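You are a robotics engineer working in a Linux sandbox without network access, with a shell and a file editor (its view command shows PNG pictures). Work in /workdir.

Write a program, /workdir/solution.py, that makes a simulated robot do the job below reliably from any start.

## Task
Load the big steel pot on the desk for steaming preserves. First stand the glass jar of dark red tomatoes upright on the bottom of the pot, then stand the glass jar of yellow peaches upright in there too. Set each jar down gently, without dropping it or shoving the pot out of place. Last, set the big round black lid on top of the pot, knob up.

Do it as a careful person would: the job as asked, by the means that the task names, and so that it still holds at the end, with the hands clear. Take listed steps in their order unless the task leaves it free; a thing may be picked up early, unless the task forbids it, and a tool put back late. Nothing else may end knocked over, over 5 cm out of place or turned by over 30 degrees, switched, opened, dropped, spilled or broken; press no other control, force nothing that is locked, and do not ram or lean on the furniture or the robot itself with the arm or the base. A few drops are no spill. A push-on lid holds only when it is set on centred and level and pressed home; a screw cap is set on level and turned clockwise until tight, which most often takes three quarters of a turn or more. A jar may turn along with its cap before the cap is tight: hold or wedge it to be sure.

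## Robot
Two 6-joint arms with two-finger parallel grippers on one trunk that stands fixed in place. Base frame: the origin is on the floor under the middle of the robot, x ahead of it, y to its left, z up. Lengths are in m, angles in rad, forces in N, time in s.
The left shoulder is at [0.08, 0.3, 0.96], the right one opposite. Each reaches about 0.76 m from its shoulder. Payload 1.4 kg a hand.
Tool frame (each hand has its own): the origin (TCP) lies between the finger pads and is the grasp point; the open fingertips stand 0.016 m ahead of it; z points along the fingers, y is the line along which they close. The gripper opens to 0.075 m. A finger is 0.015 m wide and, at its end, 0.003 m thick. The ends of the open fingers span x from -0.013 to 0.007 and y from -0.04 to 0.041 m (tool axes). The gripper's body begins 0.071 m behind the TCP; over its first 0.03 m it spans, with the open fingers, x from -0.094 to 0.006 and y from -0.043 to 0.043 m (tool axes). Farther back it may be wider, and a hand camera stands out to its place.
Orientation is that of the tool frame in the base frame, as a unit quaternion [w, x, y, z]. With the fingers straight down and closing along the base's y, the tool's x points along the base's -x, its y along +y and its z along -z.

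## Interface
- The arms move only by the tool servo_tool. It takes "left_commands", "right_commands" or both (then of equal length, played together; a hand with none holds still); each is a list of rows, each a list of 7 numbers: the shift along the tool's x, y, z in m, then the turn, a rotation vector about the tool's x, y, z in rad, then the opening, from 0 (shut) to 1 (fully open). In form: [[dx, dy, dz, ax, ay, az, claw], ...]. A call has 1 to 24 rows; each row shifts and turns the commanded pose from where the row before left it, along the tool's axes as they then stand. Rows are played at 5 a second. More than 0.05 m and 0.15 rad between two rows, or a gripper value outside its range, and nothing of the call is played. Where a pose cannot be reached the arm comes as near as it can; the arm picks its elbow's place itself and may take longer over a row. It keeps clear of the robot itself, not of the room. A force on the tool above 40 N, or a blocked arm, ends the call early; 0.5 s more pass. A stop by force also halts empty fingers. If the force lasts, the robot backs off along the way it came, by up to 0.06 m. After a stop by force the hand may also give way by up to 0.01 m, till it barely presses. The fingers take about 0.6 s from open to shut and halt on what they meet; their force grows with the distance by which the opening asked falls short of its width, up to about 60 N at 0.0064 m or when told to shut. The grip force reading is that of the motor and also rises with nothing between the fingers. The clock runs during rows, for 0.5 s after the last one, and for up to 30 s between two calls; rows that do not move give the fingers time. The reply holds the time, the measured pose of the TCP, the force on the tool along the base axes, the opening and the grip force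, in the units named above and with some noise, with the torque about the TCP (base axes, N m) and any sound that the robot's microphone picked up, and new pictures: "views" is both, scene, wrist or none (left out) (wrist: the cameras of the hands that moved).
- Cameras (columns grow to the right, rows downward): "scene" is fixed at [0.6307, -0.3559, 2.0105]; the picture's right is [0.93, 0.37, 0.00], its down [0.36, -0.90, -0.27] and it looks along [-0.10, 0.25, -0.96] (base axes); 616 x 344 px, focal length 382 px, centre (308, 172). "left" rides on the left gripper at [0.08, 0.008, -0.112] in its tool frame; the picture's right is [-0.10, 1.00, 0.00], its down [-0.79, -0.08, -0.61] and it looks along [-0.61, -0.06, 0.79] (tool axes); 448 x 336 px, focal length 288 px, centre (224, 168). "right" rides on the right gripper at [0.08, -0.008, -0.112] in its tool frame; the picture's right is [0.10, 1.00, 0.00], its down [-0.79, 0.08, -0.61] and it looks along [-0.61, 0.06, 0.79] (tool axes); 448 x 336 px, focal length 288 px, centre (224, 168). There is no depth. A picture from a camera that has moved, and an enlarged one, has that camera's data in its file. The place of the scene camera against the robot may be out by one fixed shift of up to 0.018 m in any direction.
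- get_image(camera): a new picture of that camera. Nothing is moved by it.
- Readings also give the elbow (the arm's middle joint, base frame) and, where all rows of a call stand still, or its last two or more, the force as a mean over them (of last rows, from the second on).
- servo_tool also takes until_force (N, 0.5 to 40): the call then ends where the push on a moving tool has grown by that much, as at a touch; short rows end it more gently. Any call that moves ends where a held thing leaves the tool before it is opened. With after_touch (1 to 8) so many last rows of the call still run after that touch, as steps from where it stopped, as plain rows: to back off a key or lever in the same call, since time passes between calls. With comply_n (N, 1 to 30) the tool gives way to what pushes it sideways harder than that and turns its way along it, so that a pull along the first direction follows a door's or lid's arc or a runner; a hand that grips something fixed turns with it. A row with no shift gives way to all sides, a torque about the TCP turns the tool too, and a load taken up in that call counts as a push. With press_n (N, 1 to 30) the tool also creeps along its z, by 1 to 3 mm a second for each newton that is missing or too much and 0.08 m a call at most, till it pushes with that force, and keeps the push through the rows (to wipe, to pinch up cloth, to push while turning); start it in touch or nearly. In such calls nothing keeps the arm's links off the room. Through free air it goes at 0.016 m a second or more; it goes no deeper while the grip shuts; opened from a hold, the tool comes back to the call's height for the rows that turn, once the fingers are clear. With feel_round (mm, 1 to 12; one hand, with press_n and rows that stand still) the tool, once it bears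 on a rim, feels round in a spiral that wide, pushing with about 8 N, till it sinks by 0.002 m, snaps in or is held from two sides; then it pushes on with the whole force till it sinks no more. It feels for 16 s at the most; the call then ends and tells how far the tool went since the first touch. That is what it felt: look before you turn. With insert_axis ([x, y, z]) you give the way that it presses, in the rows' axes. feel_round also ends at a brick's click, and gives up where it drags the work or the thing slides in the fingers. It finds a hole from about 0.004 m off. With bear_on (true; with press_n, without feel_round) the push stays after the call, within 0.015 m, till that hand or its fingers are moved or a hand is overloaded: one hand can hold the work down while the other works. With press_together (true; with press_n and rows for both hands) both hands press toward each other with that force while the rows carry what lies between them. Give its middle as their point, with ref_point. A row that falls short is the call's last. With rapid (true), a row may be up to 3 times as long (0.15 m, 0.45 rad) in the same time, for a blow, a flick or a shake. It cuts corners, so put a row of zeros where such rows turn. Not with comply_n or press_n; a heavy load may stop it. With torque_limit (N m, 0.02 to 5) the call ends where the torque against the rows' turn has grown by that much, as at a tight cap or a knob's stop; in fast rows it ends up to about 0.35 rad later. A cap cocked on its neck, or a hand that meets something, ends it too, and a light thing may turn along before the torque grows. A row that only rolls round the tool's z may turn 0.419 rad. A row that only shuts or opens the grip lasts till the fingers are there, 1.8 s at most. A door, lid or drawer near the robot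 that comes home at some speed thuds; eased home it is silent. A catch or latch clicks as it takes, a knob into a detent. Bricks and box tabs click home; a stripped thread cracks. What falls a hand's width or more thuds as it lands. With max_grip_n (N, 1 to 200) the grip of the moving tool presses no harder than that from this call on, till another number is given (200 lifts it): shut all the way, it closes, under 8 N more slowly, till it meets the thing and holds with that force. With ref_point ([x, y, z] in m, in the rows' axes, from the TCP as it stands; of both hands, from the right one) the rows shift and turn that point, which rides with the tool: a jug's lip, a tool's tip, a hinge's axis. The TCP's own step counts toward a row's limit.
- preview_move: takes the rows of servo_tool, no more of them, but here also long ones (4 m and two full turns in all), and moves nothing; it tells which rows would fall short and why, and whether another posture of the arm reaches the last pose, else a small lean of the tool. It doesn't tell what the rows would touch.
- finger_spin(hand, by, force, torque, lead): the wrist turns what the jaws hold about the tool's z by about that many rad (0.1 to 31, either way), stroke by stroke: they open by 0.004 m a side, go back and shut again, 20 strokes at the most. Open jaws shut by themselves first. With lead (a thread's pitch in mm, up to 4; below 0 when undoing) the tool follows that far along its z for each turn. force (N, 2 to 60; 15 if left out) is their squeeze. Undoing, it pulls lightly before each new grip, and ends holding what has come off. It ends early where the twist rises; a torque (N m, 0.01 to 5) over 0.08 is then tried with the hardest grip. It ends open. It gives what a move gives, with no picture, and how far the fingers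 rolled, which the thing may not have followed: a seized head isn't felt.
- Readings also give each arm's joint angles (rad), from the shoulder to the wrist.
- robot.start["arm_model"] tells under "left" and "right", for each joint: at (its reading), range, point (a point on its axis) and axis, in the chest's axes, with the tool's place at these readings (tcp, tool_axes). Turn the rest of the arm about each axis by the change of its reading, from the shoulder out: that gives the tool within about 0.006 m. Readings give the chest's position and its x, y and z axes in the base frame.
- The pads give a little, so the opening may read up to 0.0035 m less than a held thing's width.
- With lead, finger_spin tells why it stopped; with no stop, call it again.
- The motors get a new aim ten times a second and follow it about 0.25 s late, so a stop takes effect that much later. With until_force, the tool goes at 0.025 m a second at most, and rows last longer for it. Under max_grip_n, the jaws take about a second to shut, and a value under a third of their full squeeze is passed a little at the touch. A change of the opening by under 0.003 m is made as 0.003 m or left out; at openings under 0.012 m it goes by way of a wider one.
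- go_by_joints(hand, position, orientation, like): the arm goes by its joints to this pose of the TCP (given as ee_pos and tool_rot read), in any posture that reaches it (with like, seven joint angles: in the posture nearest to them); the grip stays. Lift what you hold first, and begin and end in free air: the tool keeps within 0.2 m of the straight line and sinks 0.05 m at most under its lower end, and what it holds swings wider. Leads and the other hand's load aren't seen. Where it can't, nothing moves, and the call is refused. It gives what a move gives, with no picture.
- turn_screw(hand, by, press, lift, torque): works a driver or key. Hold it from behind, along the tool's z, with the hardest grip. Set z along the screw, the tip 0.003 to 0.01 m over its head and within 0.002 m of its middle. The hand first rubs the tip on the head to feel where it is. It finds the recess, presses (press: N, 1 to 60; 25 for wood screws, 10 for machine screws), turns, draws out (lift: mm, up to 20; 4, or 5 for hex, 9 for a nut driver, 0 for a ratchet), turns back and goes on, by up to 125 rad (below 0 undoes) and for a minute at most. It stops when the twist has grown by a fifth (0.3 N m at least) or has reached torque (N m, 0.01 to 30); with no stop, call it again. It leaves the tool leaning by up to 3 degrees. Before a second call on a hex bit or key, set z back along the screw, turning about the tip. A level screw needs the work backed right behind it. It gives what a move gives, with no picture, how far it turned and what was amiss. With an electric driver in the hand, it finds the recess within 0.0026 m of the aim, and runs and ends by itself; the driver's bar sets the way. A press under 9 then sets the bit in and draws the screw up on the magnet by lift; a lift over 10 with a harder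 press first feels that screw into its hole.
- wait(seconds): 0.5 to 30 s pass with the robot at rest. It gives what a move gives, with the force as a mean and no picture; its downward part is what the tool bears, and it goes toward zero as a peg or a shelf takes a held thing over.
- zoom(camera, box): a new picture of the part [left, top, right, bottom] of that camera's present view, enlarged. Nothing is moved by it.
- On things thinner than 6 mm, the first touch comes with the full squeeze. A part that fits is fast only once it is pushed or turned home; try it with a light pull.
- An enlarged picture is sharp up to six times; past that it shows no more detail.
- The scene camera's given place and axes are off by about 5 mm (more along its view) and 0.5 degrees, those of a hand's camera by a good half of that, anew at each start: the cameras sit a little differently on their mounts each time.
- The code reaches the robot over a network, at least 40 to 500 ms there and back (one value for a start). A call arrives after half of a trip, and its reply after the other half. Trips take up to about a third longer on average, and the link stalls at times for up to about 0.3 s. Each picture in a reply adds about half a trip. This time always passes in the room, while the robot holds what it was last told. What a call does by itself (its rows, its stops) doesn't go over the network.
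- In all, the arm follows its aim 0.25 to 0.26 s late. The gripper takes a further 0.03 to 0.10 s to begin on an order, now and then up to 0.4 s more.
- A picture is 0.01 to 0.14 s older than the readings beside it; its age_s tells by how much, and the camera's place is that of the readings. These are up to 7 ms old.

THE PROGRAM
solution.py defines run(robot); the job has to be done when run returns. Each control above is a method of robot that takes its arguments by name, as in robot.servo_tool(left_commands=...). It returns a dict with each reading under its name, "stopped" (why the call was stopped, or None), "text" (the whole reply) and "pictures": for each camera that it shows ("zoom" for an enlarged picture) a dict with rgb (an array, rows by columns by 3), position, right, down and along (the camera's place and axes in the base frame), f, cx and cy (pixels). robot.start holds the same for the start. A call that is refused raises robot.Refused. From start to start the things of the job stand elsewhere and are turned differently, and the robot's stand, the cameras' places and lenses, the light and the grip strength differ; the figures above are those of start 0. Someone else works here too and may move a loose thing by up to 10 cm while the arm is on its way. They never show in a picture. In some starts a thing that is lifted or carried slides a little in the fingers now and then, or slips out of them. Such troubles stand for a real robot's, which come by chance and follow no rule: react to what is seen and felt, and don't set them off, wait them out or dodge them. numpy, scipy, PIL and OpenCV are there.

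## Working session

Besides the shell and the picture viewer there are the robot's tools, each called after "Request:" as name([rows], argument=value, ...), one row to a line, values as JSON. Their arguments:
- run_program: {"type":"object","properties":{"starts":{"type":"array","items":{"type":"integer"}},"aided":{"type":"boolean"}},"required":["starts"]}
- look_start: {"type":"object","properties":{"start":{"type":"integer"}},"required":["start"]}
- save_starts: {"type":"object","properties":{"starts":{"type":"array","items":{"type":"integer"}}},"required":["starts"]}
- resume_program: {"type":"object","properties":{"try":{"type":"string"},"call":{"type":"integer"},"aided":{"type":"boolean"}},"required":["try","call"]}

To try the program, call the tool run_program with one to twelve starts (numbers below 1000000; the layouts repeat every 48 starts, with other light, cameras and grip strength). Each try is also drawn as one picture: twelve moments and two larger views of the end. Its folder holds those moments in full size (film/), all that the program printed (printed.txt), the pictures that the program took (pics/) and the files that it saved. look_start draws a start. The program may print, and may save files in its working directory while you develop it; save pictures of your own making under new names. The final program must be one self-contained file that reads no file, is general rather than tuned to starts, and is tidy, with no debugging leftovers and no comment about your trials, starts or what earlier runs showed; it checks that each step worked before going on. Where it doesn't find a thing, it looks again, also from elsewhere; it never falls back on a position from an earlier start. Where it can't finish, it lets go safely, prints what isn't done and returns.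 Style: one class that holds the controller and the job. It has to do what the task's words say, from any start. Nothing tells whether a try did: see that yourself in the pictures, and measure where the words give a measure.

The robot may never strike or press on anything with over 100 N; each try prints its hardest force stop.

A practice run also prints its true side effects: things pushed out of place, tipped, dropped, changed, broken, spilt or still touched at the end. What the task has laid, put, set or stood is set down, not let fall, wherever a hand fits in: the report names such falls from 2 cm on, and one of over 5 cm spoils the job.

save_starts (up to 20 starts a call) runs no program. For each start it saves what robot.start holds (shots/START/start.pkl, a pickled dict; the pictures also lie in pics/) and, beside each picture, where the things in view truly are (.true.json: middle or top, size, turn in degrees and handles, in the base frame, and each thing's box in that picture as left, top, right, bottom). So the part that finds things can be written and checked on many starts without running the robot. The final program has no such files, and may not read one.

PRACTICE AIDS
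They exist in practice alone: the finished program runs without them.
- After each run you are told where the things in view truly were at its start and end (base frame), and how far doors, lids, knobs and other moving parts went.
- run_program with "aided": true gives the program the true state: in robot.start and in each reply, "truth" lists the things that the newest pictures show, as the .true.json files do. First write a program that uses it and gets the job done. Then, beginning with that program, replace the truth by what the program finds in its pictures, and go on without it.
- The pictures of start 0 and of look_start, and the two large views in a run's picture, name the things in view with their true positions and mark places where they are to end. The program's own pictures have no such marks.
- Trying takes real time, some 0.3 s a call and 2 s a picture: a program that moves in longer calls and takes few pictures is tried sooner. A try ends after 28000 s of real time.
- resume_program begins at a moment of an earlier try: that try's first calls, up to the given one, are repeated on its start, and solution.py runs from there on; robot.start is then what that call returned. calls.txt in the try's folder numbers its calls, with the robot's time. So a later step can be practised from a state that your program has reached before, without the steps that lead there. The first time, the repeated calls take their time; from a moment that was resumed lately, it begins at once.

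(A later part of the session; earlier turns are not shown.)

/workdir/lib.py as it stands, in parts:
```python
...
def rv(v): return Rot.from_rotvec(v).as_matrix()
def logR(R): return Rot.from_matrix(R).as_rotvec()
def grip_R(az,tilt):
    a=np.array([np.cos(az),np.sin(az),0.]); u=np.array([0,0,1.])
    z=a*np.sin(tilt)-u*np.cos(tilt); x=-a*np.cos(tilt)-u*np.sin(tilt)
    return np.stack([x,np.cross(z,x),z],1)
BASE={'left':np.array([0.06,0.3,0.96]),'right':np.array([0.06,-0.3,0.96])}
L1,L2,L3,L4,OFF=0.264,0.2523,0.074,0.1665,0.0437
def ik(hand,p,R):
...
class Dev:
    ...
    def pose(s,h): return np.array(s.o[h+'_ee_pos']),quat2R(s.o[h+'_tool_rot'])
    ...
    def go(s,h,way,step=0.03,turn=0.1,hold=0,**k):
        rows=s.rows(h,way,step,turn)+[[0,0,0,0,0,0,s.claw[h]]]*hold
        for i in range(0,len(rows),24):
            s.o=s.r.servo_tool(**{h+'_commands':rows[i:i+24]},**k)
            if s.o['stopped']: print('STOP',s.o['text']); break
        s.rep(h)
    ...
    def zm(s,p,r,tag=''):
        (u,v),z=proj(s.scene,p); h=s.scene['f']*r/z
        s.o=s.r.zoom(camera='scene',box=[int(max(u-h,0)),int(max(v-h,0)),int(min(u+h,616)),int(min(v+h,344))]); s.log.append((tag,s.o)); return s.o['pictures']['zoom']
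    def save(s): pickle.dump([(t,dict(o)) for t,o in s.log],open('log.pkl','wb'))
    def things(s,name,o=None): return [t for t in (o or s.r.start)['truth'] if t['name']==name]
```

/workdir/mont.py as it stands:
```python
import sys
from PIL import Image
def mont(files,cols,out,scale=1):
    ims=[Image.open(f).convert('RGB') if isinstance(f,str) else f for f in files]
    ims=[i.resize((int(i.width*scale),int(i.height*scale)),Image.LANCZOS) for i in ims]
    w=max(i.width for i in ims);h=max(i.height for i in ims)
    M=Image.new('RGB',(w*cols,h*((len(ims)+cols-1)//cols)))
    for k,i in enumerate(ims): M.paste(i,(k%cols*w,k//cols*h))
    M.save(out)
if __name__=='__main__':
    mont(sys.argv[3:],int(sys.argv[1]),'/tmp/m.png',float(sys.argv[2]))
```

```bash
cd /workdir; cat >> lib.py <<'E'
    def to(s,h,way,step=0.03,turn=0.1,fix=0,hold=0,**k):
        p,R=s.pose(h); pc,Rc=s.cmd[h]
        D=Rc@R.T
        s.go(h,[(np.array(a)+pc-p,D@b) for a,b in way],step,turn,hold,**k)
        p,R=s.pose(h); print('    miss',np.round((p-way[-1][0])*1e3,1),np.round(np.degrees(logR(R@way[-1][1].T)),1),s.o['stopped'])
        if fix: s.to(h,way[-1:],step,turn,fix-1)
    def look(s,cam,tag=''):
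        o=s.r.get_image(camera=cam); o={**s.o,**o}; s.log.append((tag,o)); s.truth=o.get('truth')
        for t in s.truth or []:
            if 'centre' in t and ('jar' in t['name'] or 'pot' in t['name']): print('      ',tag,t['name'],t['centre'],t['tilt'],end=';')
        print()
        return o['pictures'][cam]
E
cat > e2.py <<'E'
def run(robot):
    d=Dev(robot); h='right'; rad=np.radians; U=np.array([0,0,1.])
    J=np.array(d.things('preserving jar')[0]['centre']); J[2]=0.880
    C=np.array(d.things('steel stock pot')[0]['centre'])
    p,R=d.pose(h); az0=np.arctan2(p[1]+0.3,p[0]-0.06)
    az=np.arctan2(J[1]+0.3,J[0]-0.06); a=np.array([np.cos(az),np.sin(az),0]); G=grip_R(az,rad(55))
    d.to(h,[(p+0.15*U,grip_R(az0,rad(45))),(J-0.08*a+0.15*U,G)]); d.look(h)
    d.to(h,[(J-0.07*a+0.04*U,G)],fix=1); d.look(h)
    d.to(h,[(J-0.03*a+0.02*U,G)],fix=2); d.look(h)
    d.to(h,[(J,G)],step=0.008,fix=1); d.look(h)
    d.claw[h]=0; d.go(h,[],hold=1); d.look(h,'shut')
    d.to(h,[(J+0.03*U,G)],step=0.008); d.look(h,'lift')
    d.to(h,[(J+0.24*U,G)],step=0.02,fix=1); d.look(h,'high')
    a0=np.arctan2(C[1]+0.3,C[0]-0.06); a=np.array([np.cos(a0),np.sin(a0),0]); b=np.cross(U,a)
    T=C+0.04*a+0.05*b; T[2]=0.884; G=grip_R(a0+0.4,rad(55))
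    d.to(h,[(T+0.235*U-0.05*a,G)],step=0.02,fix=1); d.look(h,'over'); d.zm(C+0.11*U,0.2)
    d.to(h,[(T+0.13*U,G)],step=0.015,fix=1); d.look(h,'in'); d.zm(C+0.11*U,0.2)
    d.to(h,[(T+0.03*U,G)],step=0.015,fix=1); d.look(h,'low'); d.zm(C+0.11*U,0.2)
    for i in range(14):
        p,R=d.cmd[h]; d.go(h,[(p-0.004*U,R)]); print(d.o[h+'_ft_torque'],d.o[h+'_ee_pos'])
    d.look(h,'down')
    d.claw[h]=1; d.go(h,[],hold=1); d.look(h,'open')
    d.to(h,[(T+0.13*U,G),(T+0.2*U-0.05*a,G)],step=0.015); d.look(h,'out')
    d.to(h,[([0.35,-0.35,1.1],grip_R(0.6,rad(55)))]); d.look(h,'out')
    h='left'
    K=np.array(d.things('stock pot lid')[0]['handles'][0])
    az=np.arctan2(K[1]-0.3,K[0]-0.06); a=np.array([np.cos(az),np.sin(az),0]); G=grip_R(az,rad(55))
    p,R=d.pose(h)
    d.to(h,[(p+0.12*U,grip_R(0,rad(30)))]); d.look(h)
    d.to(h,[(K-0.1*a+0.06*U,G)],fix=1); d.look(h)
    d.to(h,[(K-0.04*a+0.02*U,G)],fix=1); d.look(h)
    d.to(h,[(K,G)],step=0.008,fix=1); d.look(h)
    d.claw[h]=0; d.go(h,[],hold=1); d.look(h,'shut')
    d.to(h,[(K+0.03*U,G)],step=0.008); d.look(h,'lift')
    d.to(h,[(K+0.27*U,G)],step=0.02,fix=1); d.look(h,'high')
    d.to('right',[([0.40,-0.25,1.0],grip_R(1.1,rad(60)))]); d.look('right','under')
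    d.to('right',[([0.35,-0.35,1.1],grip_R(0.6,rad(55)))])
    a0=np.arctan2(C[1]-0.3,C[0]-0.06); a=np.array([np.cos(a0),np.sin(a0),0]);G=grip_R(a0,rad(55))
    T=C-0.1*a; T[2]=1.034
    d.to(h,[(T+0.04*U,G)],step=0.02,fix=1); d.look(h,'over'); d.look('right'); d.zm(C+0.11*U,0.25)
    for i in range(16):
        p,R=d.cmd[h]; d.go(h,[(p-0.004*U,R)]); print(d.o[h+'_ft_torque'],d.o[h+'_ee_pos'])
    d.look(h,'down')
    d.claw[h]=1; d.go(h,[],hold=3); d.look(h,'open'); d.look('right')
    d.to(h,[(T+0.04*U-0.08*a,G)]);d.look(h,'away')
    d.save()
E
cat lib.py e2.py > solution.py
```

```text
(no output)
```

Request:
run_program(starts=[2], aided=true)

```text
start 2: the program crashed; ended at 37 s after 23 calls; force stops 0; side effects: preserve jar is still touched; picture: runs/008_start2/film.png
truly, at the start (base frame, m): preserving jar middle [0.506, -0.408, 0.82], turned 146.0 degrees; stock pot top [0.608, -0.138, 0.759], turned -102.0 degrees; preserving jar middle [0.62, -0.427, 0.82], turned -89.0 degrees; stock pot lid middle [0.596, 0.276, 0.787], turned -89.0 degrees; steel stock pot middle [0.608, -0.138, 0.865], turned -102.0 degrees
truly, at the end (base frame, m): preserving jar middle [0.586, -0.093, 1.034], turned -162.0 degrees; stock pot top [0.608, -0.138, 0.759], turned -102.0 degrees; preserving jar middle [0.62, -0.427, 0.82], turned -89.0 degrees; stock pot lid middle [0.596, 0.276, 0.787], turned -89.0 degrees; steel stock pot middle [0.608, -0.138, 0.865], turned -102.0 degrees
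     shut steel stock pot [0.608, -0.138, 0.865] 0;
t23.0 right cmd [ 0.5097 -0.4087  0.9098] err mm [-14.4   2.2 -28.4] deg [ 0.96  4.59 -0.42] F [1.6, -0.2, -6.1] w 0.0689 56.0 q [-0.239, 0.253, 0.0, 2.18, -0.171, 1.574, 0.005]
    miss [-10.7   1.5 -28.6] [ 1.2  4.4 -0.4] None
       lift preserving jar [0.495, -0.405, 0.82] 0;       lift preserving jar [0.62, -0.427, 0.82] 0;       lift stock pot lid [0.596, 0.276, 0.787] 0;       lift steel stock pot [0.608, -0.138, 0.865] 0;
t27.0 right cmd [ 0.5204 -0.4102  1.1484] err mm [-17.8   4.2 -49.6] deg [2.44 9.9  0.06] F [-3.2, 1.8, -8.7] w 0.0689 55.4 q [-0.237, 0.143, 0.0, 1.4, 0.735, 1.564, -0.002]
    miss [ -3.4   2.  -21.2] [1.5 5.3 0.5] None
t28.4 right cmd [ 0.5238 -0.4122  1.1696] err mm [-13.2   3.9 -65. ] deg [ 3.25 12.35  0.24] F [1.1, -0.8, -7.8] w 0.0689 55.4 q [-0.237, 0.136, 0.0, 1.417, 0.674, 1.566, 0.0]
    miss [  4.6  -0.3 -15.4] [0.8 2.4 0.2] None
       high preserving jar [0.512, -0.407, 1.042] 3;       high preserving jar [0.62, -0.427, 0.82] 0;       high stock pot lid [0.596, 0.276, 0.787] 0;       high steel stock pot [0.608, -0.138, 0.865] 0;
t33.7 right cmd [ 0.5974 -0.0968  1.184 ] err mm [-10.8 -11.6 -56.1] deg [-2.72 10.5  -1.89] F [-2.3, -0.9, -7.8] w 0.0689 55.1 q [0.307, 0.757, 0.0, 0.38, 1.103, 1.351, -0.302]
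    miss [  2.4 -15.5   8.9] [-6.2 -1.8 -1.5] None
t35.1 right cmd [ 0.5951 -0.0813  1.1751] err mm [ -9.2 -10.9 -77.4] deg [-4.91 12.87 -1.83] F [12.6, 3.8, 0.0] w 0.0689 55.2 q [0.309, 0.702, 0.0, 0.609, 0.963, 1.274, -0.246]
    miss [  1.7   0.7 -21.3] [-2.1  2.4  0.2] None
       over preserving jar [0.586, -0.093, 1.034] 3;       over preserving jar [0.62, -0.427, 0.82] 0;       over stock pot lid [0.596, 0.276, 0.787] 0;       over steel stock pot [0.608, -0.138, 0.865] 0;
Traceback (most recent call last):
  File "solution.py", line 91, in run
    d.to(h,[(T+0.13*U,G)],step=0.015,fix=1); d.look(h,'in'); d.zm(C+0.11*U,0.2)
    ~~~~^^^^^^^^^^^^^^^^^^^^^^^^^^^^^^^^^^^
  File "solution.py", line 64, in to
    p,R=s.pose(h); pc,Rc=s.cmd[h]
        ~~~~~~^^^
  File "solution.py", line 35, in pose
    def pose(s,h): return np.array(s.o[h+'_ee_pos']),quat2R(s.o[h+'_tool_rot'])
                                   ~~~^^^^^^^^^^^^^
KeyError: 'right_ee_pos'
```

```bash
cd /workdir; sed -i "s/s.o=s.r.zoom(camera='scene',box=\(.*\)); s.log.append((tag,s.o)); return s.o\['pictures'\]/o=s.r.zoom(camera='scene',box=\1); s.log.append((tag,{**s.o,**o})); return o['pictures']/" lib.py; sed -i "s/if 'centre' in t and ('jar' in t\['name'\] or 'pot' in t\['name'\]): print('      ',tag,t\['name'\],/if 'centre' in t and t['centre'] not in [u.get('centre') for u in s.r.start['truth']]: print('      ',tag,t['name'],/" lib.py; grep -n "zoom" lib.py; grep -v '^       ' runs/008_start2/printed.txt | head -24;  python3 mont.py 4 1 $(ls runs/008_start2/pics/*right.png | tail -8)
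```

```text
60:        o=s.r.zoom(camera='scene',box=[int(max(u-h,0)),int(max(v-h,0)),int(min(u+h,616)),int(min(v+h,344))]); s.log.append((tag,{**s.o,**o})); return o['pictures']['zoom']
t5.2 right cmd [ 0.4282 -0.3892  1.03  ] err mm [-2.2 -0.3  0.9] deg [ 0.32 -0.13 -0.46] F [-4.3, -1.0, -1.8] w 0.0749 0.0 q [-0.241, -0.255, 0.0, 2.108, 0.328, 1.571, 0.007]
    miss [-2.2 -0.3  0.9] [ 0.3 -0.1 -0.5] None
t8.0 right cmd [ 0.4402 -0.3912  0.9191] err mm [ 0.2 -1.8  4.7] deg [ 0.35 -0.43 -0.4 ] F [-0.4, 0.1, 3.2] w 0.0749 0.0 q [-0.243, -0.073, 0.0, 2.409, -0.159, 1.566, -0.002]
    miss [ 2.4 -1.5  3.8] [ 0.  -0.3  0.1] None
t9.1 right cmd [ 0.4378 -0.3897  0.9153] err mm [ 0.1 -2.7  4.2] deg [ 0.4  -0.63 -0.35] F [0.0, -0.1, 0.3] w 0.0749 0.0 q [-0.241, -0.072, 0.0, 2.426, -0.176, 1.566, -0.002]
    miss [-0.1 -0.9 -0.5] [ 0.  -0.2  0.1] None
t11.2 right cmd [ 0.4767 -0.3983  0.8958] err mm [-3.6 -0.1 -0.7] deg [ 0.46  0.25 -0.09] F [-4.3, 0.1, 1.0] w 0.0749 0.0 q [-0.232, 0.126, 0.0, 2.323, -0.251, 1.573, -0.002]
    miss [-3.7  2.5 -4.9] [0.1 0.9 0.3] None
t12.4 right cmd [ 0.4805 -0.4008  0.9007] err mm [-3.6  1.3 -1.7] deg [0.28 0.34 0.21] F [-3.6, 0.3, 0.3] w 0.0749 0.2 q [-0.234, 0.127, 0.0, 2.316, -0.262, 1.571, -0.003]
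    miss [ 0.1  1.4 -1. ] [-0.2  0.1  0.3] None
t13.6 right cmd [ 0.4804 -0.4022  0.9017] err mm [-3.3  1.7 -2.3] deg [0.08 0.32 0.26] F [-3.5, 1.2, -0.3] w 0.0749 0.0 q [-0.236, 0.127, 0.0, 2.314, -0.264, 1.574, -0.002]
    miss [ 0.3  0.4 -0.6] [-0.2 -0.   0.1] None
t16.3 right cmd [ 0.5093 -0.4097  0.8823] err mm [-3.8  1.7 -0.1] deg [-0.06  0.25  0.2 ] F [-4.2, 1.6, 0.7] w 0.0749 0.1 q [-0.237, 0.271, 0.0, 2.222, -0.312, 1.573, -0.002]
    miss [-0.5  0.   2.2] [-0.1 -0.1 -0.1] None
t17.6 right cmd [ 0.5098 -0.4097  0.8801] err mm [-3.9  1.2  0.3] deg [-0.21  0.18  0.13] F [-3.2, 0.8, 1.2] w 0.0749 0.0 q [-0.237, 0.278, 0.0, 2.222, -0.318, 1.573, -0.002]
    miss [-0.1 -0.5  0.4] [-0.1 -0.1 -0.1] None
t20.3 right cmd [ 0.5098 -0.4097  0.8801] err mm [-3.7  0.7  0.2] deg [-0.26  0.18 -0.02] F [-3.2, 1.1, 2.0] w 0.0691 55.7 q [-0.237, 0.278, 0.0, 2.22, -0.318, 1.576, 0.002]
t23.0 right cmd [ 0.5097 -0.4087  0.9098] err mm [-14.4   2.2 -28.4] deg [ 0.96  4.59 -0.42] F [1.6, -0.2, -6.1] w 0.0689 56.0 q [-0.239, 0.253, 0.0, 2.18, -0.171, 1.574, 0.005]
    miss [-10.7   1.5 -28.6] [ 1.2  4.4 -0.4] None
t27.0 right cmd [ 0.5204 -0.4102  1.1484] err mm [-17.8   4.2 -49.6] deg [2.44 9.9  0.06] F [-3.2, 1.8, -8.7] w 0.0689 55.4 q [-0.237, 0.143, 0.0, 1.4, 0.735, 1.564, -0.002]
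    miss [ -3.4   2.  -21.2] [1.5 5.3 0.5] None
t28.4 right cmd [ 0.5238 -0.4122  1.1696] err mm [-13.2   3.9 -65. ] deg [ 3.25 12.35  0.24] F [1.1, -0.8, -7.8] w 0.0689 55.4 q [-0.237, 0.136, 0.0, 1.417, 0.674, 1.566, 0.0]
    miss [  4.6  -0.3 -15.4] [0.8 2.4 0.2] None
t33.7 right cmd [ 0.5974 -0.0968  1.184 ] err mm [-10.8 -11.6 -56.1] deg [-2.72 10.5  -1.89] F [-2.3, -0.9, -7.8] w 0.0689 55.1 q [0.307, 0.757, 0.0, 0.38, 1.103, 1.351, -0.302]
```

View /tmp/m.png

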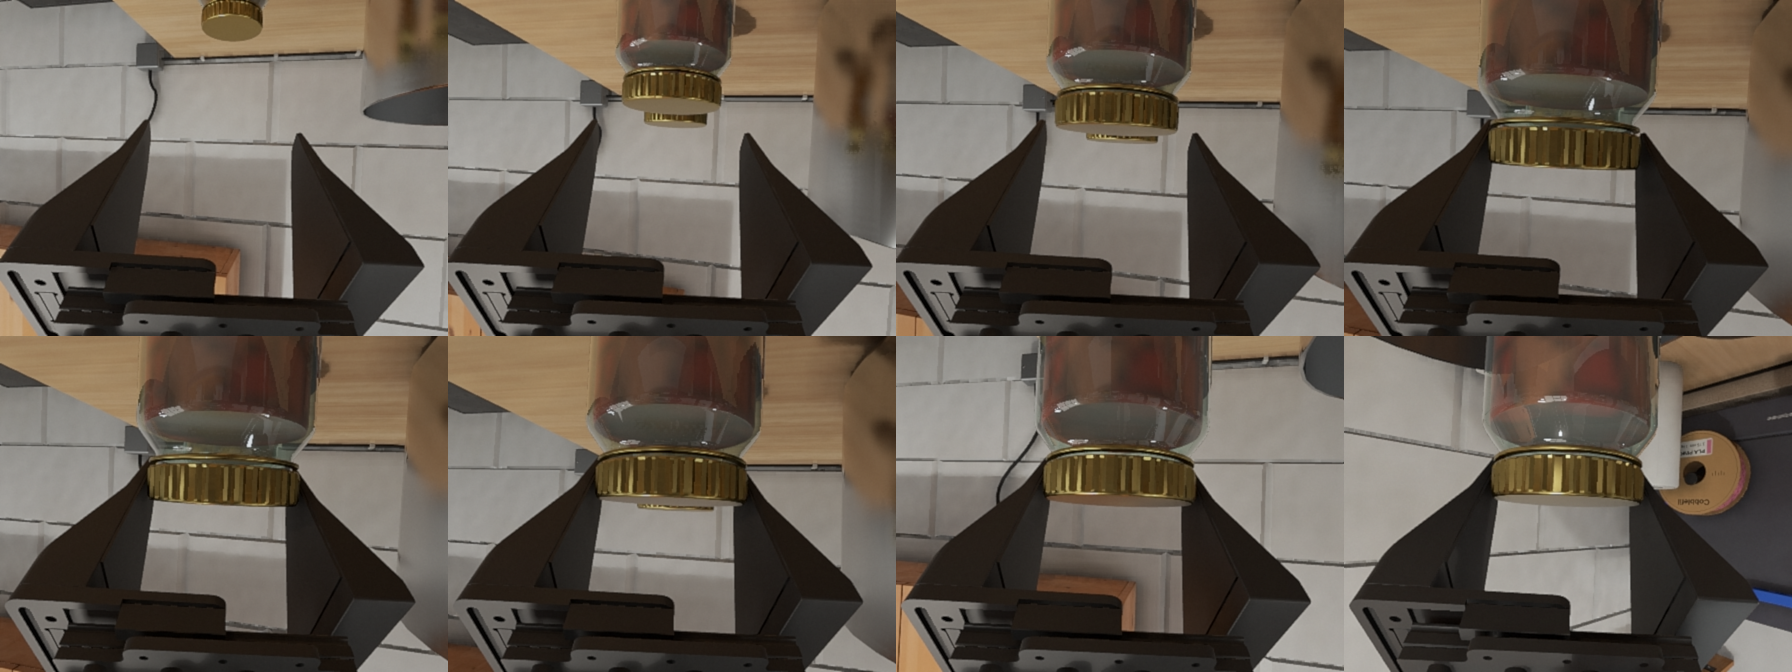

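```bash
cd /workdir; cat >> lib.py <<'E'
def fk(hand,q):
    az,q2,q4,q5,q6,q7=q
    a=np.array([np.cos(az),np.sin(az),0]); u=np.array([0,0,1.]); s=np.cross(u,a)
    dr=lambda t:a*np.sin(t)+u*np.cos(t)
    sh=BASE[hand]+0.02*a; el=sh+L1*dr(q2); w5=el+L2*dr(q2+q4-0.2402); l=dr(q2+q4+q5); n=dr(q2+q4+q5+np.pi/2); w6=w5+L3*l
    z=l*np.cos(q6)+s*np.sin(q6); y0=np.cross(z,n)
    x=n*np.cos(q7)+y0*np.sin(q7); R=np.stack([x,np.cross(z,x),z],1)
    p=w6+L4*z+OFF*x
    J=np.stack([np.cross(ax,p-pt) for ax,pt in((u,BASE[hand]),(s,sh),(s,el),(s,w5),(np.cross(l,s),w6),(z,w6))],1)
    return p,R,J
E
cat > /tmp/a.py <<'E'
import sys; sys.path.insert(0,'/workdir')
from lib import *
import re
np.set_printoptions(precision=3,suppress=True,linewidth=200)
for l in open('runs/008_start2/printed.txt'):
    m=re.match(r"t(\S+) right cmd \[(.*?)\] err mm \[(.*?)\] deg \[(.*?)\] F (\[.*?\]).* q (\[.*\])",l)
    if not m: continue
    pc,e,dg=[np.array(m.group(i).split(),float) for i in(2,3,4)]; q=np.array(eval(m.group(6)))[[0,1,3,4,5,6]]; q[4]=np.pi/2-q[4]
    p,R,J=fk('right',q); Rc=rv(np.radians(dg)).T@R
    qc,d=ik('right',pc,Rc); qm,_=ik('right',pc+e/1e3,R)
    print(m.group(1),'fkerr',(p-pc-e/1e3)*1e3,'dq',qm-qc,'lever',-J[2],'d',d.round(3),m.group(5))
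E
python3 /tmp/a.py; python3 - <<'E'
import pickle,numpy as np
for s in range(0,48,8):
    m=pickle.load(open(f'/workdir/shots/{s}/start.pkl','rb'))['arm_model']['left']
    P=np.array(m['point']);A=np.array(m['axis']);t=np.array(m['tcp']);X=np.array(m['tool_axes'])
    n=np.linalg.norm
    w6=P[5]+A[5]*((P[6]-P[5])@A[5])
    print(P[0],n(P[1,:2]-P[0,:2]),n(P[3]-P[1]),n(P[4]-P[3]),n(w6-P[4]),X@(t-w6),X.T@(t-w6))
E
```

```text
5.2 fkerr [ 0.695 -0.345  0.341] dq [-0.003 -0.009  0.004  0.004 -0.001  0.008] lever [ 0.     0.358  0.424  0.172 -0.    -0.   ] d 0.307 [-4.3, -1.0, -1.8]
8.0 fkerr [ 0.073 -0.586  0.102] dq [-0.007 -0.01  -0.008  0.012  0.004  0.006] lever [ 0.     0.372  0.391  0.173 -0.    -0.   ] d 0.24 [-0.4, 0.1, 3.2]
9.1 fkerr [0.603 0.105 0.34 ] dq [-0.011 -0.01  -0.003  0.004  0.01   0.005] lever [ 0.     0.37   0.389  0.173 -0.    -0.   ] d 0.236 [0.0, -0.1, 0.3]
11.2 fkerr [0.335 0.257 0.011] dq [-0.005 -0.009  0.009  0.006  0.007  0.003] lever [0.    0.405 0.372 0.169 0.    0.   ] d 0.263 [-4.3, 0.1, 1.0]
12.4 fkerr [ 0.429 -0.147  0.196] dq [-0.001 -0.008  0.012  0.003  0.006 -0.   ] lever [0.    0.409 0.376 0.172 0.    0.   ] d 0.265 [-3.6, 0.3, 0.3]
13.6 fkerr [ 0.885 -0.656  0.894] dq [ 0.001 -0.006  0.013 -0.002  0.003 -0.002] lever [0.    0.41  0.377 0.173 0.    0.   ] d 0.265 [-3.5, 1.2, -0.3]
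16.3 fkerr [ 0.164 -0.113 -0.5  ] dq [ 0.002 -0.012  0.014  0.002  0.    -0.003] lever [0.    0.439 0.368 0.172 0.    0.   ] d 0.286 [-4.2, 1.6, 0.7]
17.6 fkerr [ 0.238  0.273 -0.74 ] dq [ 0.002 -0.014  0.015  0.001 -0.002 -0.004] lever [0.    0.439 0.367 0.172 0.    0.   ] d 0.286 [-3.2, 0.8, 1.2]
20.3 fkerr [0.61  0.301 0.094] dq [ 0.001 -0.012  0.014  0.    -0.004 -0.003] lever [0.    0.44  0.367 0.172 0.    0.   ] d 0.286 [-3.2, 1.1, 2.0]
23.0 fkerr [0.447 0.003 0.21 ] dq [-0.     0.034  0.027  0.021 -0.007  0.002] lever [ 0.     0.429  0.362  0.157  0.    -0.   ] d 0.297 [1.6, -0.2, -6.1]
27.0 fkerr [ 0.263  0.105 -0.159] dq [-0.001  0.027  0.05   0.102  0.002 -0.   ] lever [ 0.     0.435  0.398  0.154 -0.001 -0.   ] d 0.439 [-3.2, 1.8, -8.7]
28.4 fkerr [ 0.259  0.221 -0.02 ] dq [-0.001  0.058  0.037  0.129  0.007  0.001] lever [ 0.     0.444  0.408  0.164 -0.    -0.   ] d 0.435 [1.1, -0.8, -7.8]
33.7 fkerr [0.325 0.223 0.272] dq [-0.012 -0.026  0.163  0.047 -0.012  0.022] lever [-0.     0.54   0.359  0.162 -0.015  0.005] d 0.519 [-2.3, -0.9, -7.8]
35.1 fkerr [ 0.39   0.638 -0.322] dq [-0.005  0.036  0.104  0.1   -0.029  0.004] lever [-0.     0.545  0.374  0.153 -0.025  0.   ] d 0.512 [12.6, 3.8, 0.0]
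[ 0.06    0.3    -0.0409] 0.020000249998437525 0.264035243859603 0.2522663869801128 0.07400693020670446 [4.40373366e-02 1.53713871e-06 1.66288124e-01] [4.31720911e-02 1.53713871e-06 1.66514869e-01]
[ 0.06    0.3    -0.0409] 0.020000249998437525 0.26403583090179256 0.25225187809013433 0.07394082590974177 [4.39940992e-02 5.24446665e-05 1.66328663e-01] [4.44928771e-02 5.24446665e-05 1.66195904e-01]
[ 0.06    0.3    -0.0409] 0.020000249998437525 0.26403583090179256 0.25222468158370226 0.07396245299025034 [ 4.39468678e-02 -5.94288072e-05  1.66353307e-01] [ 4.17804394e-02 -6.37153112e-05  1.66910552e-01]
[ 0.06    0.3    -0.0409] 0.020000249998437525 0.2640358687754374 0.25221219240948684 0.07401186461401882 [ 4.39352968e-02 -2.34901387e-05  1.66285764e-01] [ 4.38521527e-02 -2.34901387e-05  1.66307707e-01]
[ 0.06    0.3    -0.0409] 0.020000249998437525 0.2640364747530159 0.2522833526017918 0.07397116135701957 [4.40374402e-02 2.99387870e-05 1.66349982e-01] [4.34382959e-02 2.99387870e-05 1.66507429e-01]
[ 0.06    0.3    -0.0409] 0.020000249998437525 0.2640360202699624 0.2522816085250766 0.07399740207426385 [4.39719479e-02 1.30467285e-05 1.66316423e-01] [ 4.91059080e-02 -3.51443329e-06  1.64873498e-01]
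```

```bash
cd /workdir; sed -i 's/L1,L2,L3,L4,OFF=.*/L1,L2,L3,L4,OFF=0.26404,0.25225,0.074,0.1663,0.044/' lib.py; cat >> lib.py <<'E'
KP=np.array([80,80,80,10,10,10.]); HF=np.array([0.005,0.012,0.012,0.004,0.004,0.003])
class Dev2(Dev):
    def __init__(s,robot):
        super().__init__(robot); s.W={'left':0.,'right':0.}; s.jl=[]
        s.qc={h:ik(h,*s.cmd[h])[0] for h in s.cmd}
    def q(s,h): return ik(h,*s.pose(h))[0]
    def sag(s,h,q,W): return -W*fk(h,q)[2][2]/KP
    def play(s,h,qs,**k):
        rows=[]; p,R,_=fk(h,s.qc[h])
        for q in qs:
            p1,R1,_=fk(h,q); rows.append([float(x) for x in [*(R.T@(p1-p)),*logR(R.T@R1),s.claw[h]]]); p,R=p1,R1
        for i in range(0,len(rows),24):
            s.o=s.r.servo_tool(**{h+'_commands':rows[i:i+24]},**k)
            if s.o['stopped']: print('STOP',s.o['text']); break
        s.qc[h]=np.array(qs[-1]); s.jl.append((h,s.qc[h].copy(),s.q(h),s.W[h],s.o[h+'_wrist_force']))
    def mv(s,h,way,step=0.03,turn=0.1,W=None,fix=0,tag=''):
        p,R=s.pose(h); q0=s.q(h); W0=s.W[h]; W=W0 if W is None else W
        res=s.qc[h]-(q0-s.sag(h,q0,W0)); Q=[]
        for p1,R1 in way:
            p1=np.array(p1,float); w=logR(R.T@R1)
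            n=max(1,int(np.ceil(max(np.linalg.norm(p1-p)/step,np.linalg.norm(w)/turn,abs(W-W0)/1.0))))
            for i in range(1,n+1): Q.append(ik(h,p+(p1-p)*i/n,R@rv(w*i/n))[0])
            p,R=p1,R1
        qs=[]; qp=q0
        for i,q in enumerate(Q):
            res=np.clip(res+np.clip((q-qp)*4,-0.012,0.012),-HF,HF); qp=q
            qs.append(q-s.sag(h,q,W0+(W-W0)*(i+1)/len(Q))+res)
        s.W[h]=W; s.play(h,qs)
        pm,Rm=s.pose(h); q=s.q(h); lev=-fk(h,q)[2][2]
        print(f"{tag} t{s.o['time']:.1f} miss",np.round((pm-p)*1e3,1),np.round(np.degrees(logR(Rm@R.T)),1),'dq',np.round((q-s.qc[h]-s.sag(h,q,W))*1e3),'ff',np.round(-res*1e3),'W5 %.2f'%((q-s.qc[h])[3]*10/lev[3]),'F',s.o[h+'_wrist_force'],s.o[h+'_gripper_width'])
        if fix: s.mv(h,way[-1:],step,turn,fix=fix-1,tag='  fix')
    def grip(s,h,c):
        s.claw[h]=c; s.play(h,[s.qc[h]]); print('grip',s.o[h+'_gripper_width'],s.o[h+'_grip_force'])
    def save(s):
        super().save(); pickle.dump(s.jl,open('jl.pkl','wb'))
E
cat > e2.py <<'E'
def run(robot):
    d=Dev2(robot)
    try: job(d)
    finally: d.save()
def job(d):
    h='right'; rad=np.radians; U=np.array([0,0,1.])
    J=np.array(d.things('preserving jar')[0]['centre']); J[2]=0.880
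    C=np.array(d.things('steel stock pot')[0]['centre'])
    p,R=d.pose(h); az0=np.arctan2(p[1]+0.3,p[0]-0.06)
    az=np.arctan2(J[1]+0.3,J[0]-0.06); a=np.array([np.cos(az),np.sin(az),0]); G=grip_R(az,rad(55))
    d.mv(h,[(p+0.15*U,grip_R(az0,rad(45))),(J-0.08*a+0.15*U,grip_R(az,rad(30)))]); d.look(h)
    d.mv(h,[(J-0.07*a+0.04*U,G)],fix=1); d.look(h)
    d.mv(h,[(J-0.03*a+0.02*U,G)],fix=2); d.look(h)
    d.mv(h,[(J,G)],step=0.008,fix=1); d.look(h)
    d.grip(h,0); d.look(h,'shut')
    d.mv(h,[(J,G)],W=6); d.look(h,'load')
    d.mv(h,[(J+0.03*U,G)],step=0.008,W=7.5); d.look(h,'lift')
    d.mv(h,[(J+0.24*U,G)],step=0.02,fix=1); d.look(h,'high')
    a0=np.arctan2(C[1]+0.3,C[0]-0.06); a=np.array([np.cos(a0),np.sin(a0),0]); b=np.cross(U,a)
    T=C+0.04*a+0.05*b; T[2]=0.884; G=grip_R(a0+0.4,rad(55))
    d.mv(h,[(T+0.235*U-0.08*a,G)],step=0.02,fix=1); d.look(h,'over'); d.zm(C+0.11*U,0.2)
    d.mv(h,[(T+0.13*U,G)],step=0.015,fix=1); d.look(h,'in'); d.zm(C+0.11*U,0.2)
    d.mv(h,[(T+0.02*U,G)],step=0.015,fix=1); d.look(h,'low'); d.zm(C+0.11*U,0.2)
    for i in range(8):
        d.mv(h,[(T+(0.016-0.004*i)*U,G)]); print(d.o[h+'_ee_pos'])
    d.look(h,'down')
    d.mv(h,[d.pose(h)],W=0); d.look(h,'unload')
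    d.grip(h,1); d.look(h,'open')
    d.mv(h,[(T+0.13*U,G),(T+0.2*U-0.08*a,G)],step=0.015); d.look(h,'out')
    d.mv(h,[([0.35,-0.35,1.1],grip_R(0.6,rad(55)))]); d.look(h,'out')
    h='left'
    K=np.array(d.things('stock pot lid')[0]['handles'][0])
    az=np.arctan2(K[1]-0.3,K[0]-0.06); a=np.array([np.cos(az),np.sin(az),0]); G=grip_R(az,rad(55))
    p,R=d.pose(h)
    d.mv(h,[(p+0.12*U,grip_R(0,rad(30)))]); d.look(h)
    d.mv(h,[(K-0.1*a+0.06*U,G)],fix=1); d.look(h)
    d.mv(h,[(K-0.04*a+0.02*U,G)],fix=1); d.look(h)
    d.mv(h,[(K,G)],step=0.008,fix=1); d.look(h)
    d.grip(h,0); d.look(h,'shut')
    d.mv(h,[(K,G)],W=4); d.look(h,'load')
    d.mv(h,[(K+0.05*U,G)],step=0.008,W=6); d.look(h,'lift')
    q=d.q(h); W=(q-d.qc[h])[3]*10/-fk(h,q)[2][2][3]; d.W[h]=W
    d.mv(h,[(K+0.27*U,G)],step=0.02,fix=1); d.look(h,'high')
    d.mv('right',[([0.40,-0.25,1.0],grip_R(1.1,rad(60)))]); d.look('right','under')
    d.mv('right',[([0.35,-0.35,1.1],grip_R(0.6,rad(55)))])
    a0=np.arctan2(C[1]-0.3,C[0]-0.06); a=np.array([np.cos(a0),np.sin(a0),0]);G=grip_R(a0,rad(55))
    T=C-0.1*a; T[2]=1.034
    d.mv(h,[(T+0.03*U,G)],step=0.02,fix=1); d.look(h,'over'); d.look('right'); d.zm(C+0.11*U,0.25)
    for i in range(12):
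        d.mv(h,[(T+(0.026-0.004*i)*U,G)]); print(d.o[h+'_ee_pos'])
    d.look(h,'down')
    d.mv(h,[d.pose(h)],W=0); d.look(h,'unload')
    d.grip(h,1); d.look(h,'open'); d.look('right')
    d.mv(h,[(T+0.04*U-0.08*a,G)]);d.look(h,'away')
E
cat lib.py e2.py > solution.py
```

```text
(no output)
```

Request:
run_program(starts=[2], aided=true)

```text
start 2: the program ran to its end; ended at 140 s after 98 calls; force stops 0; side effects: none; picture: runs/009_start2/film.png
truly, at the start (base frame, m): preserving jar middle [0.506, -0.408, 0.82], turned 146.0 degrees; stock pot top [0.608, -0.138, 0.759], turned -102.0 degrees; preserving jar middle [0.62, -0.427, 0.82], turned -89.0 degrees; stock pot lid middle [0.596, 0.276, 0.787], turned -89.0 degrees; steel stock pot middle [0.608, -0.138, 0.865], turned -102.0 degrees
truly, at the end (base frame, m): preserving jar middle [0.635, -0.078, 0.824], turned -161.0 degrees; preserving jar middle [0.62, -0.427, 0.82], turned -89.0 degrees; stock pot lid middle [0.538, -0.073, 1.007], turned -125.0 degrees; steel stock pot middle [0.608, -0.138, 0.865], turned -102.0 degrees
   4.  -3.  -3.] W5 4.57 F [-2.0, -0.1, -4.9] 0.0382
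[0.5302, -0.0749, 1.0456]
 t120.7 miss [-1.  -2.6 -3. ] [-0.1  0.2 -0.2] dq [ 1. 15. -7. -3. -7. -7.] ff [  5.  12. -12.   4.  -4.  -3.] W5 3.77 F [0.6, 0.1, -4.7] 0.0382
[0.5289, -0.0782, 1.045]
 t121.8 miss [ 1.6 -0.9  0.4] [-0.5 -0.1  0.3] dq [ -4.  16. -15.  -3.  -4.  -9.] ff [ -5.  12. -12.   4.  -4.  -3.] W5 3.77 F [12.4, -9.0, 1.0] 0.0382
[0.5315, -0.0765, 1.0444]
 t123.0 miss [ 0.6 -2.1  3.6] [-0.7 -0.4  0. ] dq [ -1.  10. -14.  -7.  -6.  -9.] ff [  0.  12. -12.   4.  -4.  -3.] W5 3.52 F [7.1, -6.8, 0.7] 0.0382
[0.5305, -0.0777, 1.0436]
 t124.2 miss [ 2.2 -1.6  7. ] [-1.1 -0.7  0.2] dq [ -4.   9. -21.  -8.  -6.  -9.] ff [ -5.  12. -12.   4.  -4.  -3.] W5 3.48 F [1.3, -1.3, -2.8] 0.0382
[0.5321, -0.0772, 1.043]
 t125.3 miss [ 1.8 -3.4 11.1] [-1.3 -1.1  0. ] dq [ -0.   9. -33.  -4.  -5.  -8.] ff [  1.  12. -12.   4.  -4.  -3.] W5 3.71 F [7.8, -6.2, 1.5] 0.0382
[0.5317, -0.079, 1.0431]
 t126.6 miss [ 3.4 -2.2 15.1] [-1.9 -1.9  0.1] dq [ -3.  -3. -17. -26.  -7.  -7.] ff [ -5.  12. -12.   4.  -4.  -3.] W5 2.49 F [6.7, -6.1, 1.4] 0.0382
[0.5333, -0.0778, 1.0431]
 t127.9 miss [ 2.9 -5.5 18.2] [-2.1 -2.2 -0.1] dq [  0. -23. -31. -31.  -5.  -8.] ff [  3. -12. -12.  -4.  -4.  -3.] W5 2.21 F [4.7, -4.8, 3.0] 0.0382
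[0.5328, -0.0811, 1.0422]
 t129.1 miss [ 6.1 -4.8 21.7] [-2.6 -2.8 -0.1] dq [ -3. -24. -34. -42. -11.  -5.] ff [ -5. -12. -12.  -4.  -4.  -3.] W5 1.66 F [2.3, -2.6, 3.7] 0.0379
[0.536, -0.0804, 1.0417]
 t130.3 miss [ 5.2 -7.9 26.1] [-3.1 -3.4 -0.3] dq [  2. -29. -33. -53.  -9.  -7.] ff [  5. -12. -12.  -4.  -4.  -3.] W5 1.07 F [4.2, -3.4, 4.4] 0.0379
[0.5351, -0.0835, 1.0421]
       down preserving jar [0.635, -0.078, 0.824] 0;       down stock pot lid [0.537, -0.072, 1.007] 0;
 t132.8 miss [ 0.3 -0.7 -0.4] [-0.2 -0.1  0. ] dq [  1. -12.  -8. -12.  -4.  -5.] ff [  2. -12. -12.  -4.  -4.  -3.] W5 -0.63 F [3.3, -2.2, 4.1] 0.0379
       unload preserving jar [0.635, -0.078, 0.824] 0;       unload stock pot lid [0.538, -0.073, 1.007] 0;
grip 0.0749 0.2
       open preserving jar [0.635, -0.078, 0.824] 0;       open stock pot lid [0.538, -0.073, 1.007] 0;
        preserving jar [0.635, -0.078, 0.824] 0;        stock pot lid [0.538, -0.073, 1.007] 0;
 t139.1 miss [-0.2  0.5 -2.2] [-0.  -0.  -0.1] dq [ -3.   8.   2. -15.  -6.  -2.] ff [ -4.  12. -12.  -4.  -4.  -3.] W5 -0.86 F [6.9, -7.1, 3.3] 0.0749
       away preserving jar [0.635, -0.078, 0.824] 0;       away stock pot lid [0.538, -0.073, 1.007] 0;
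```

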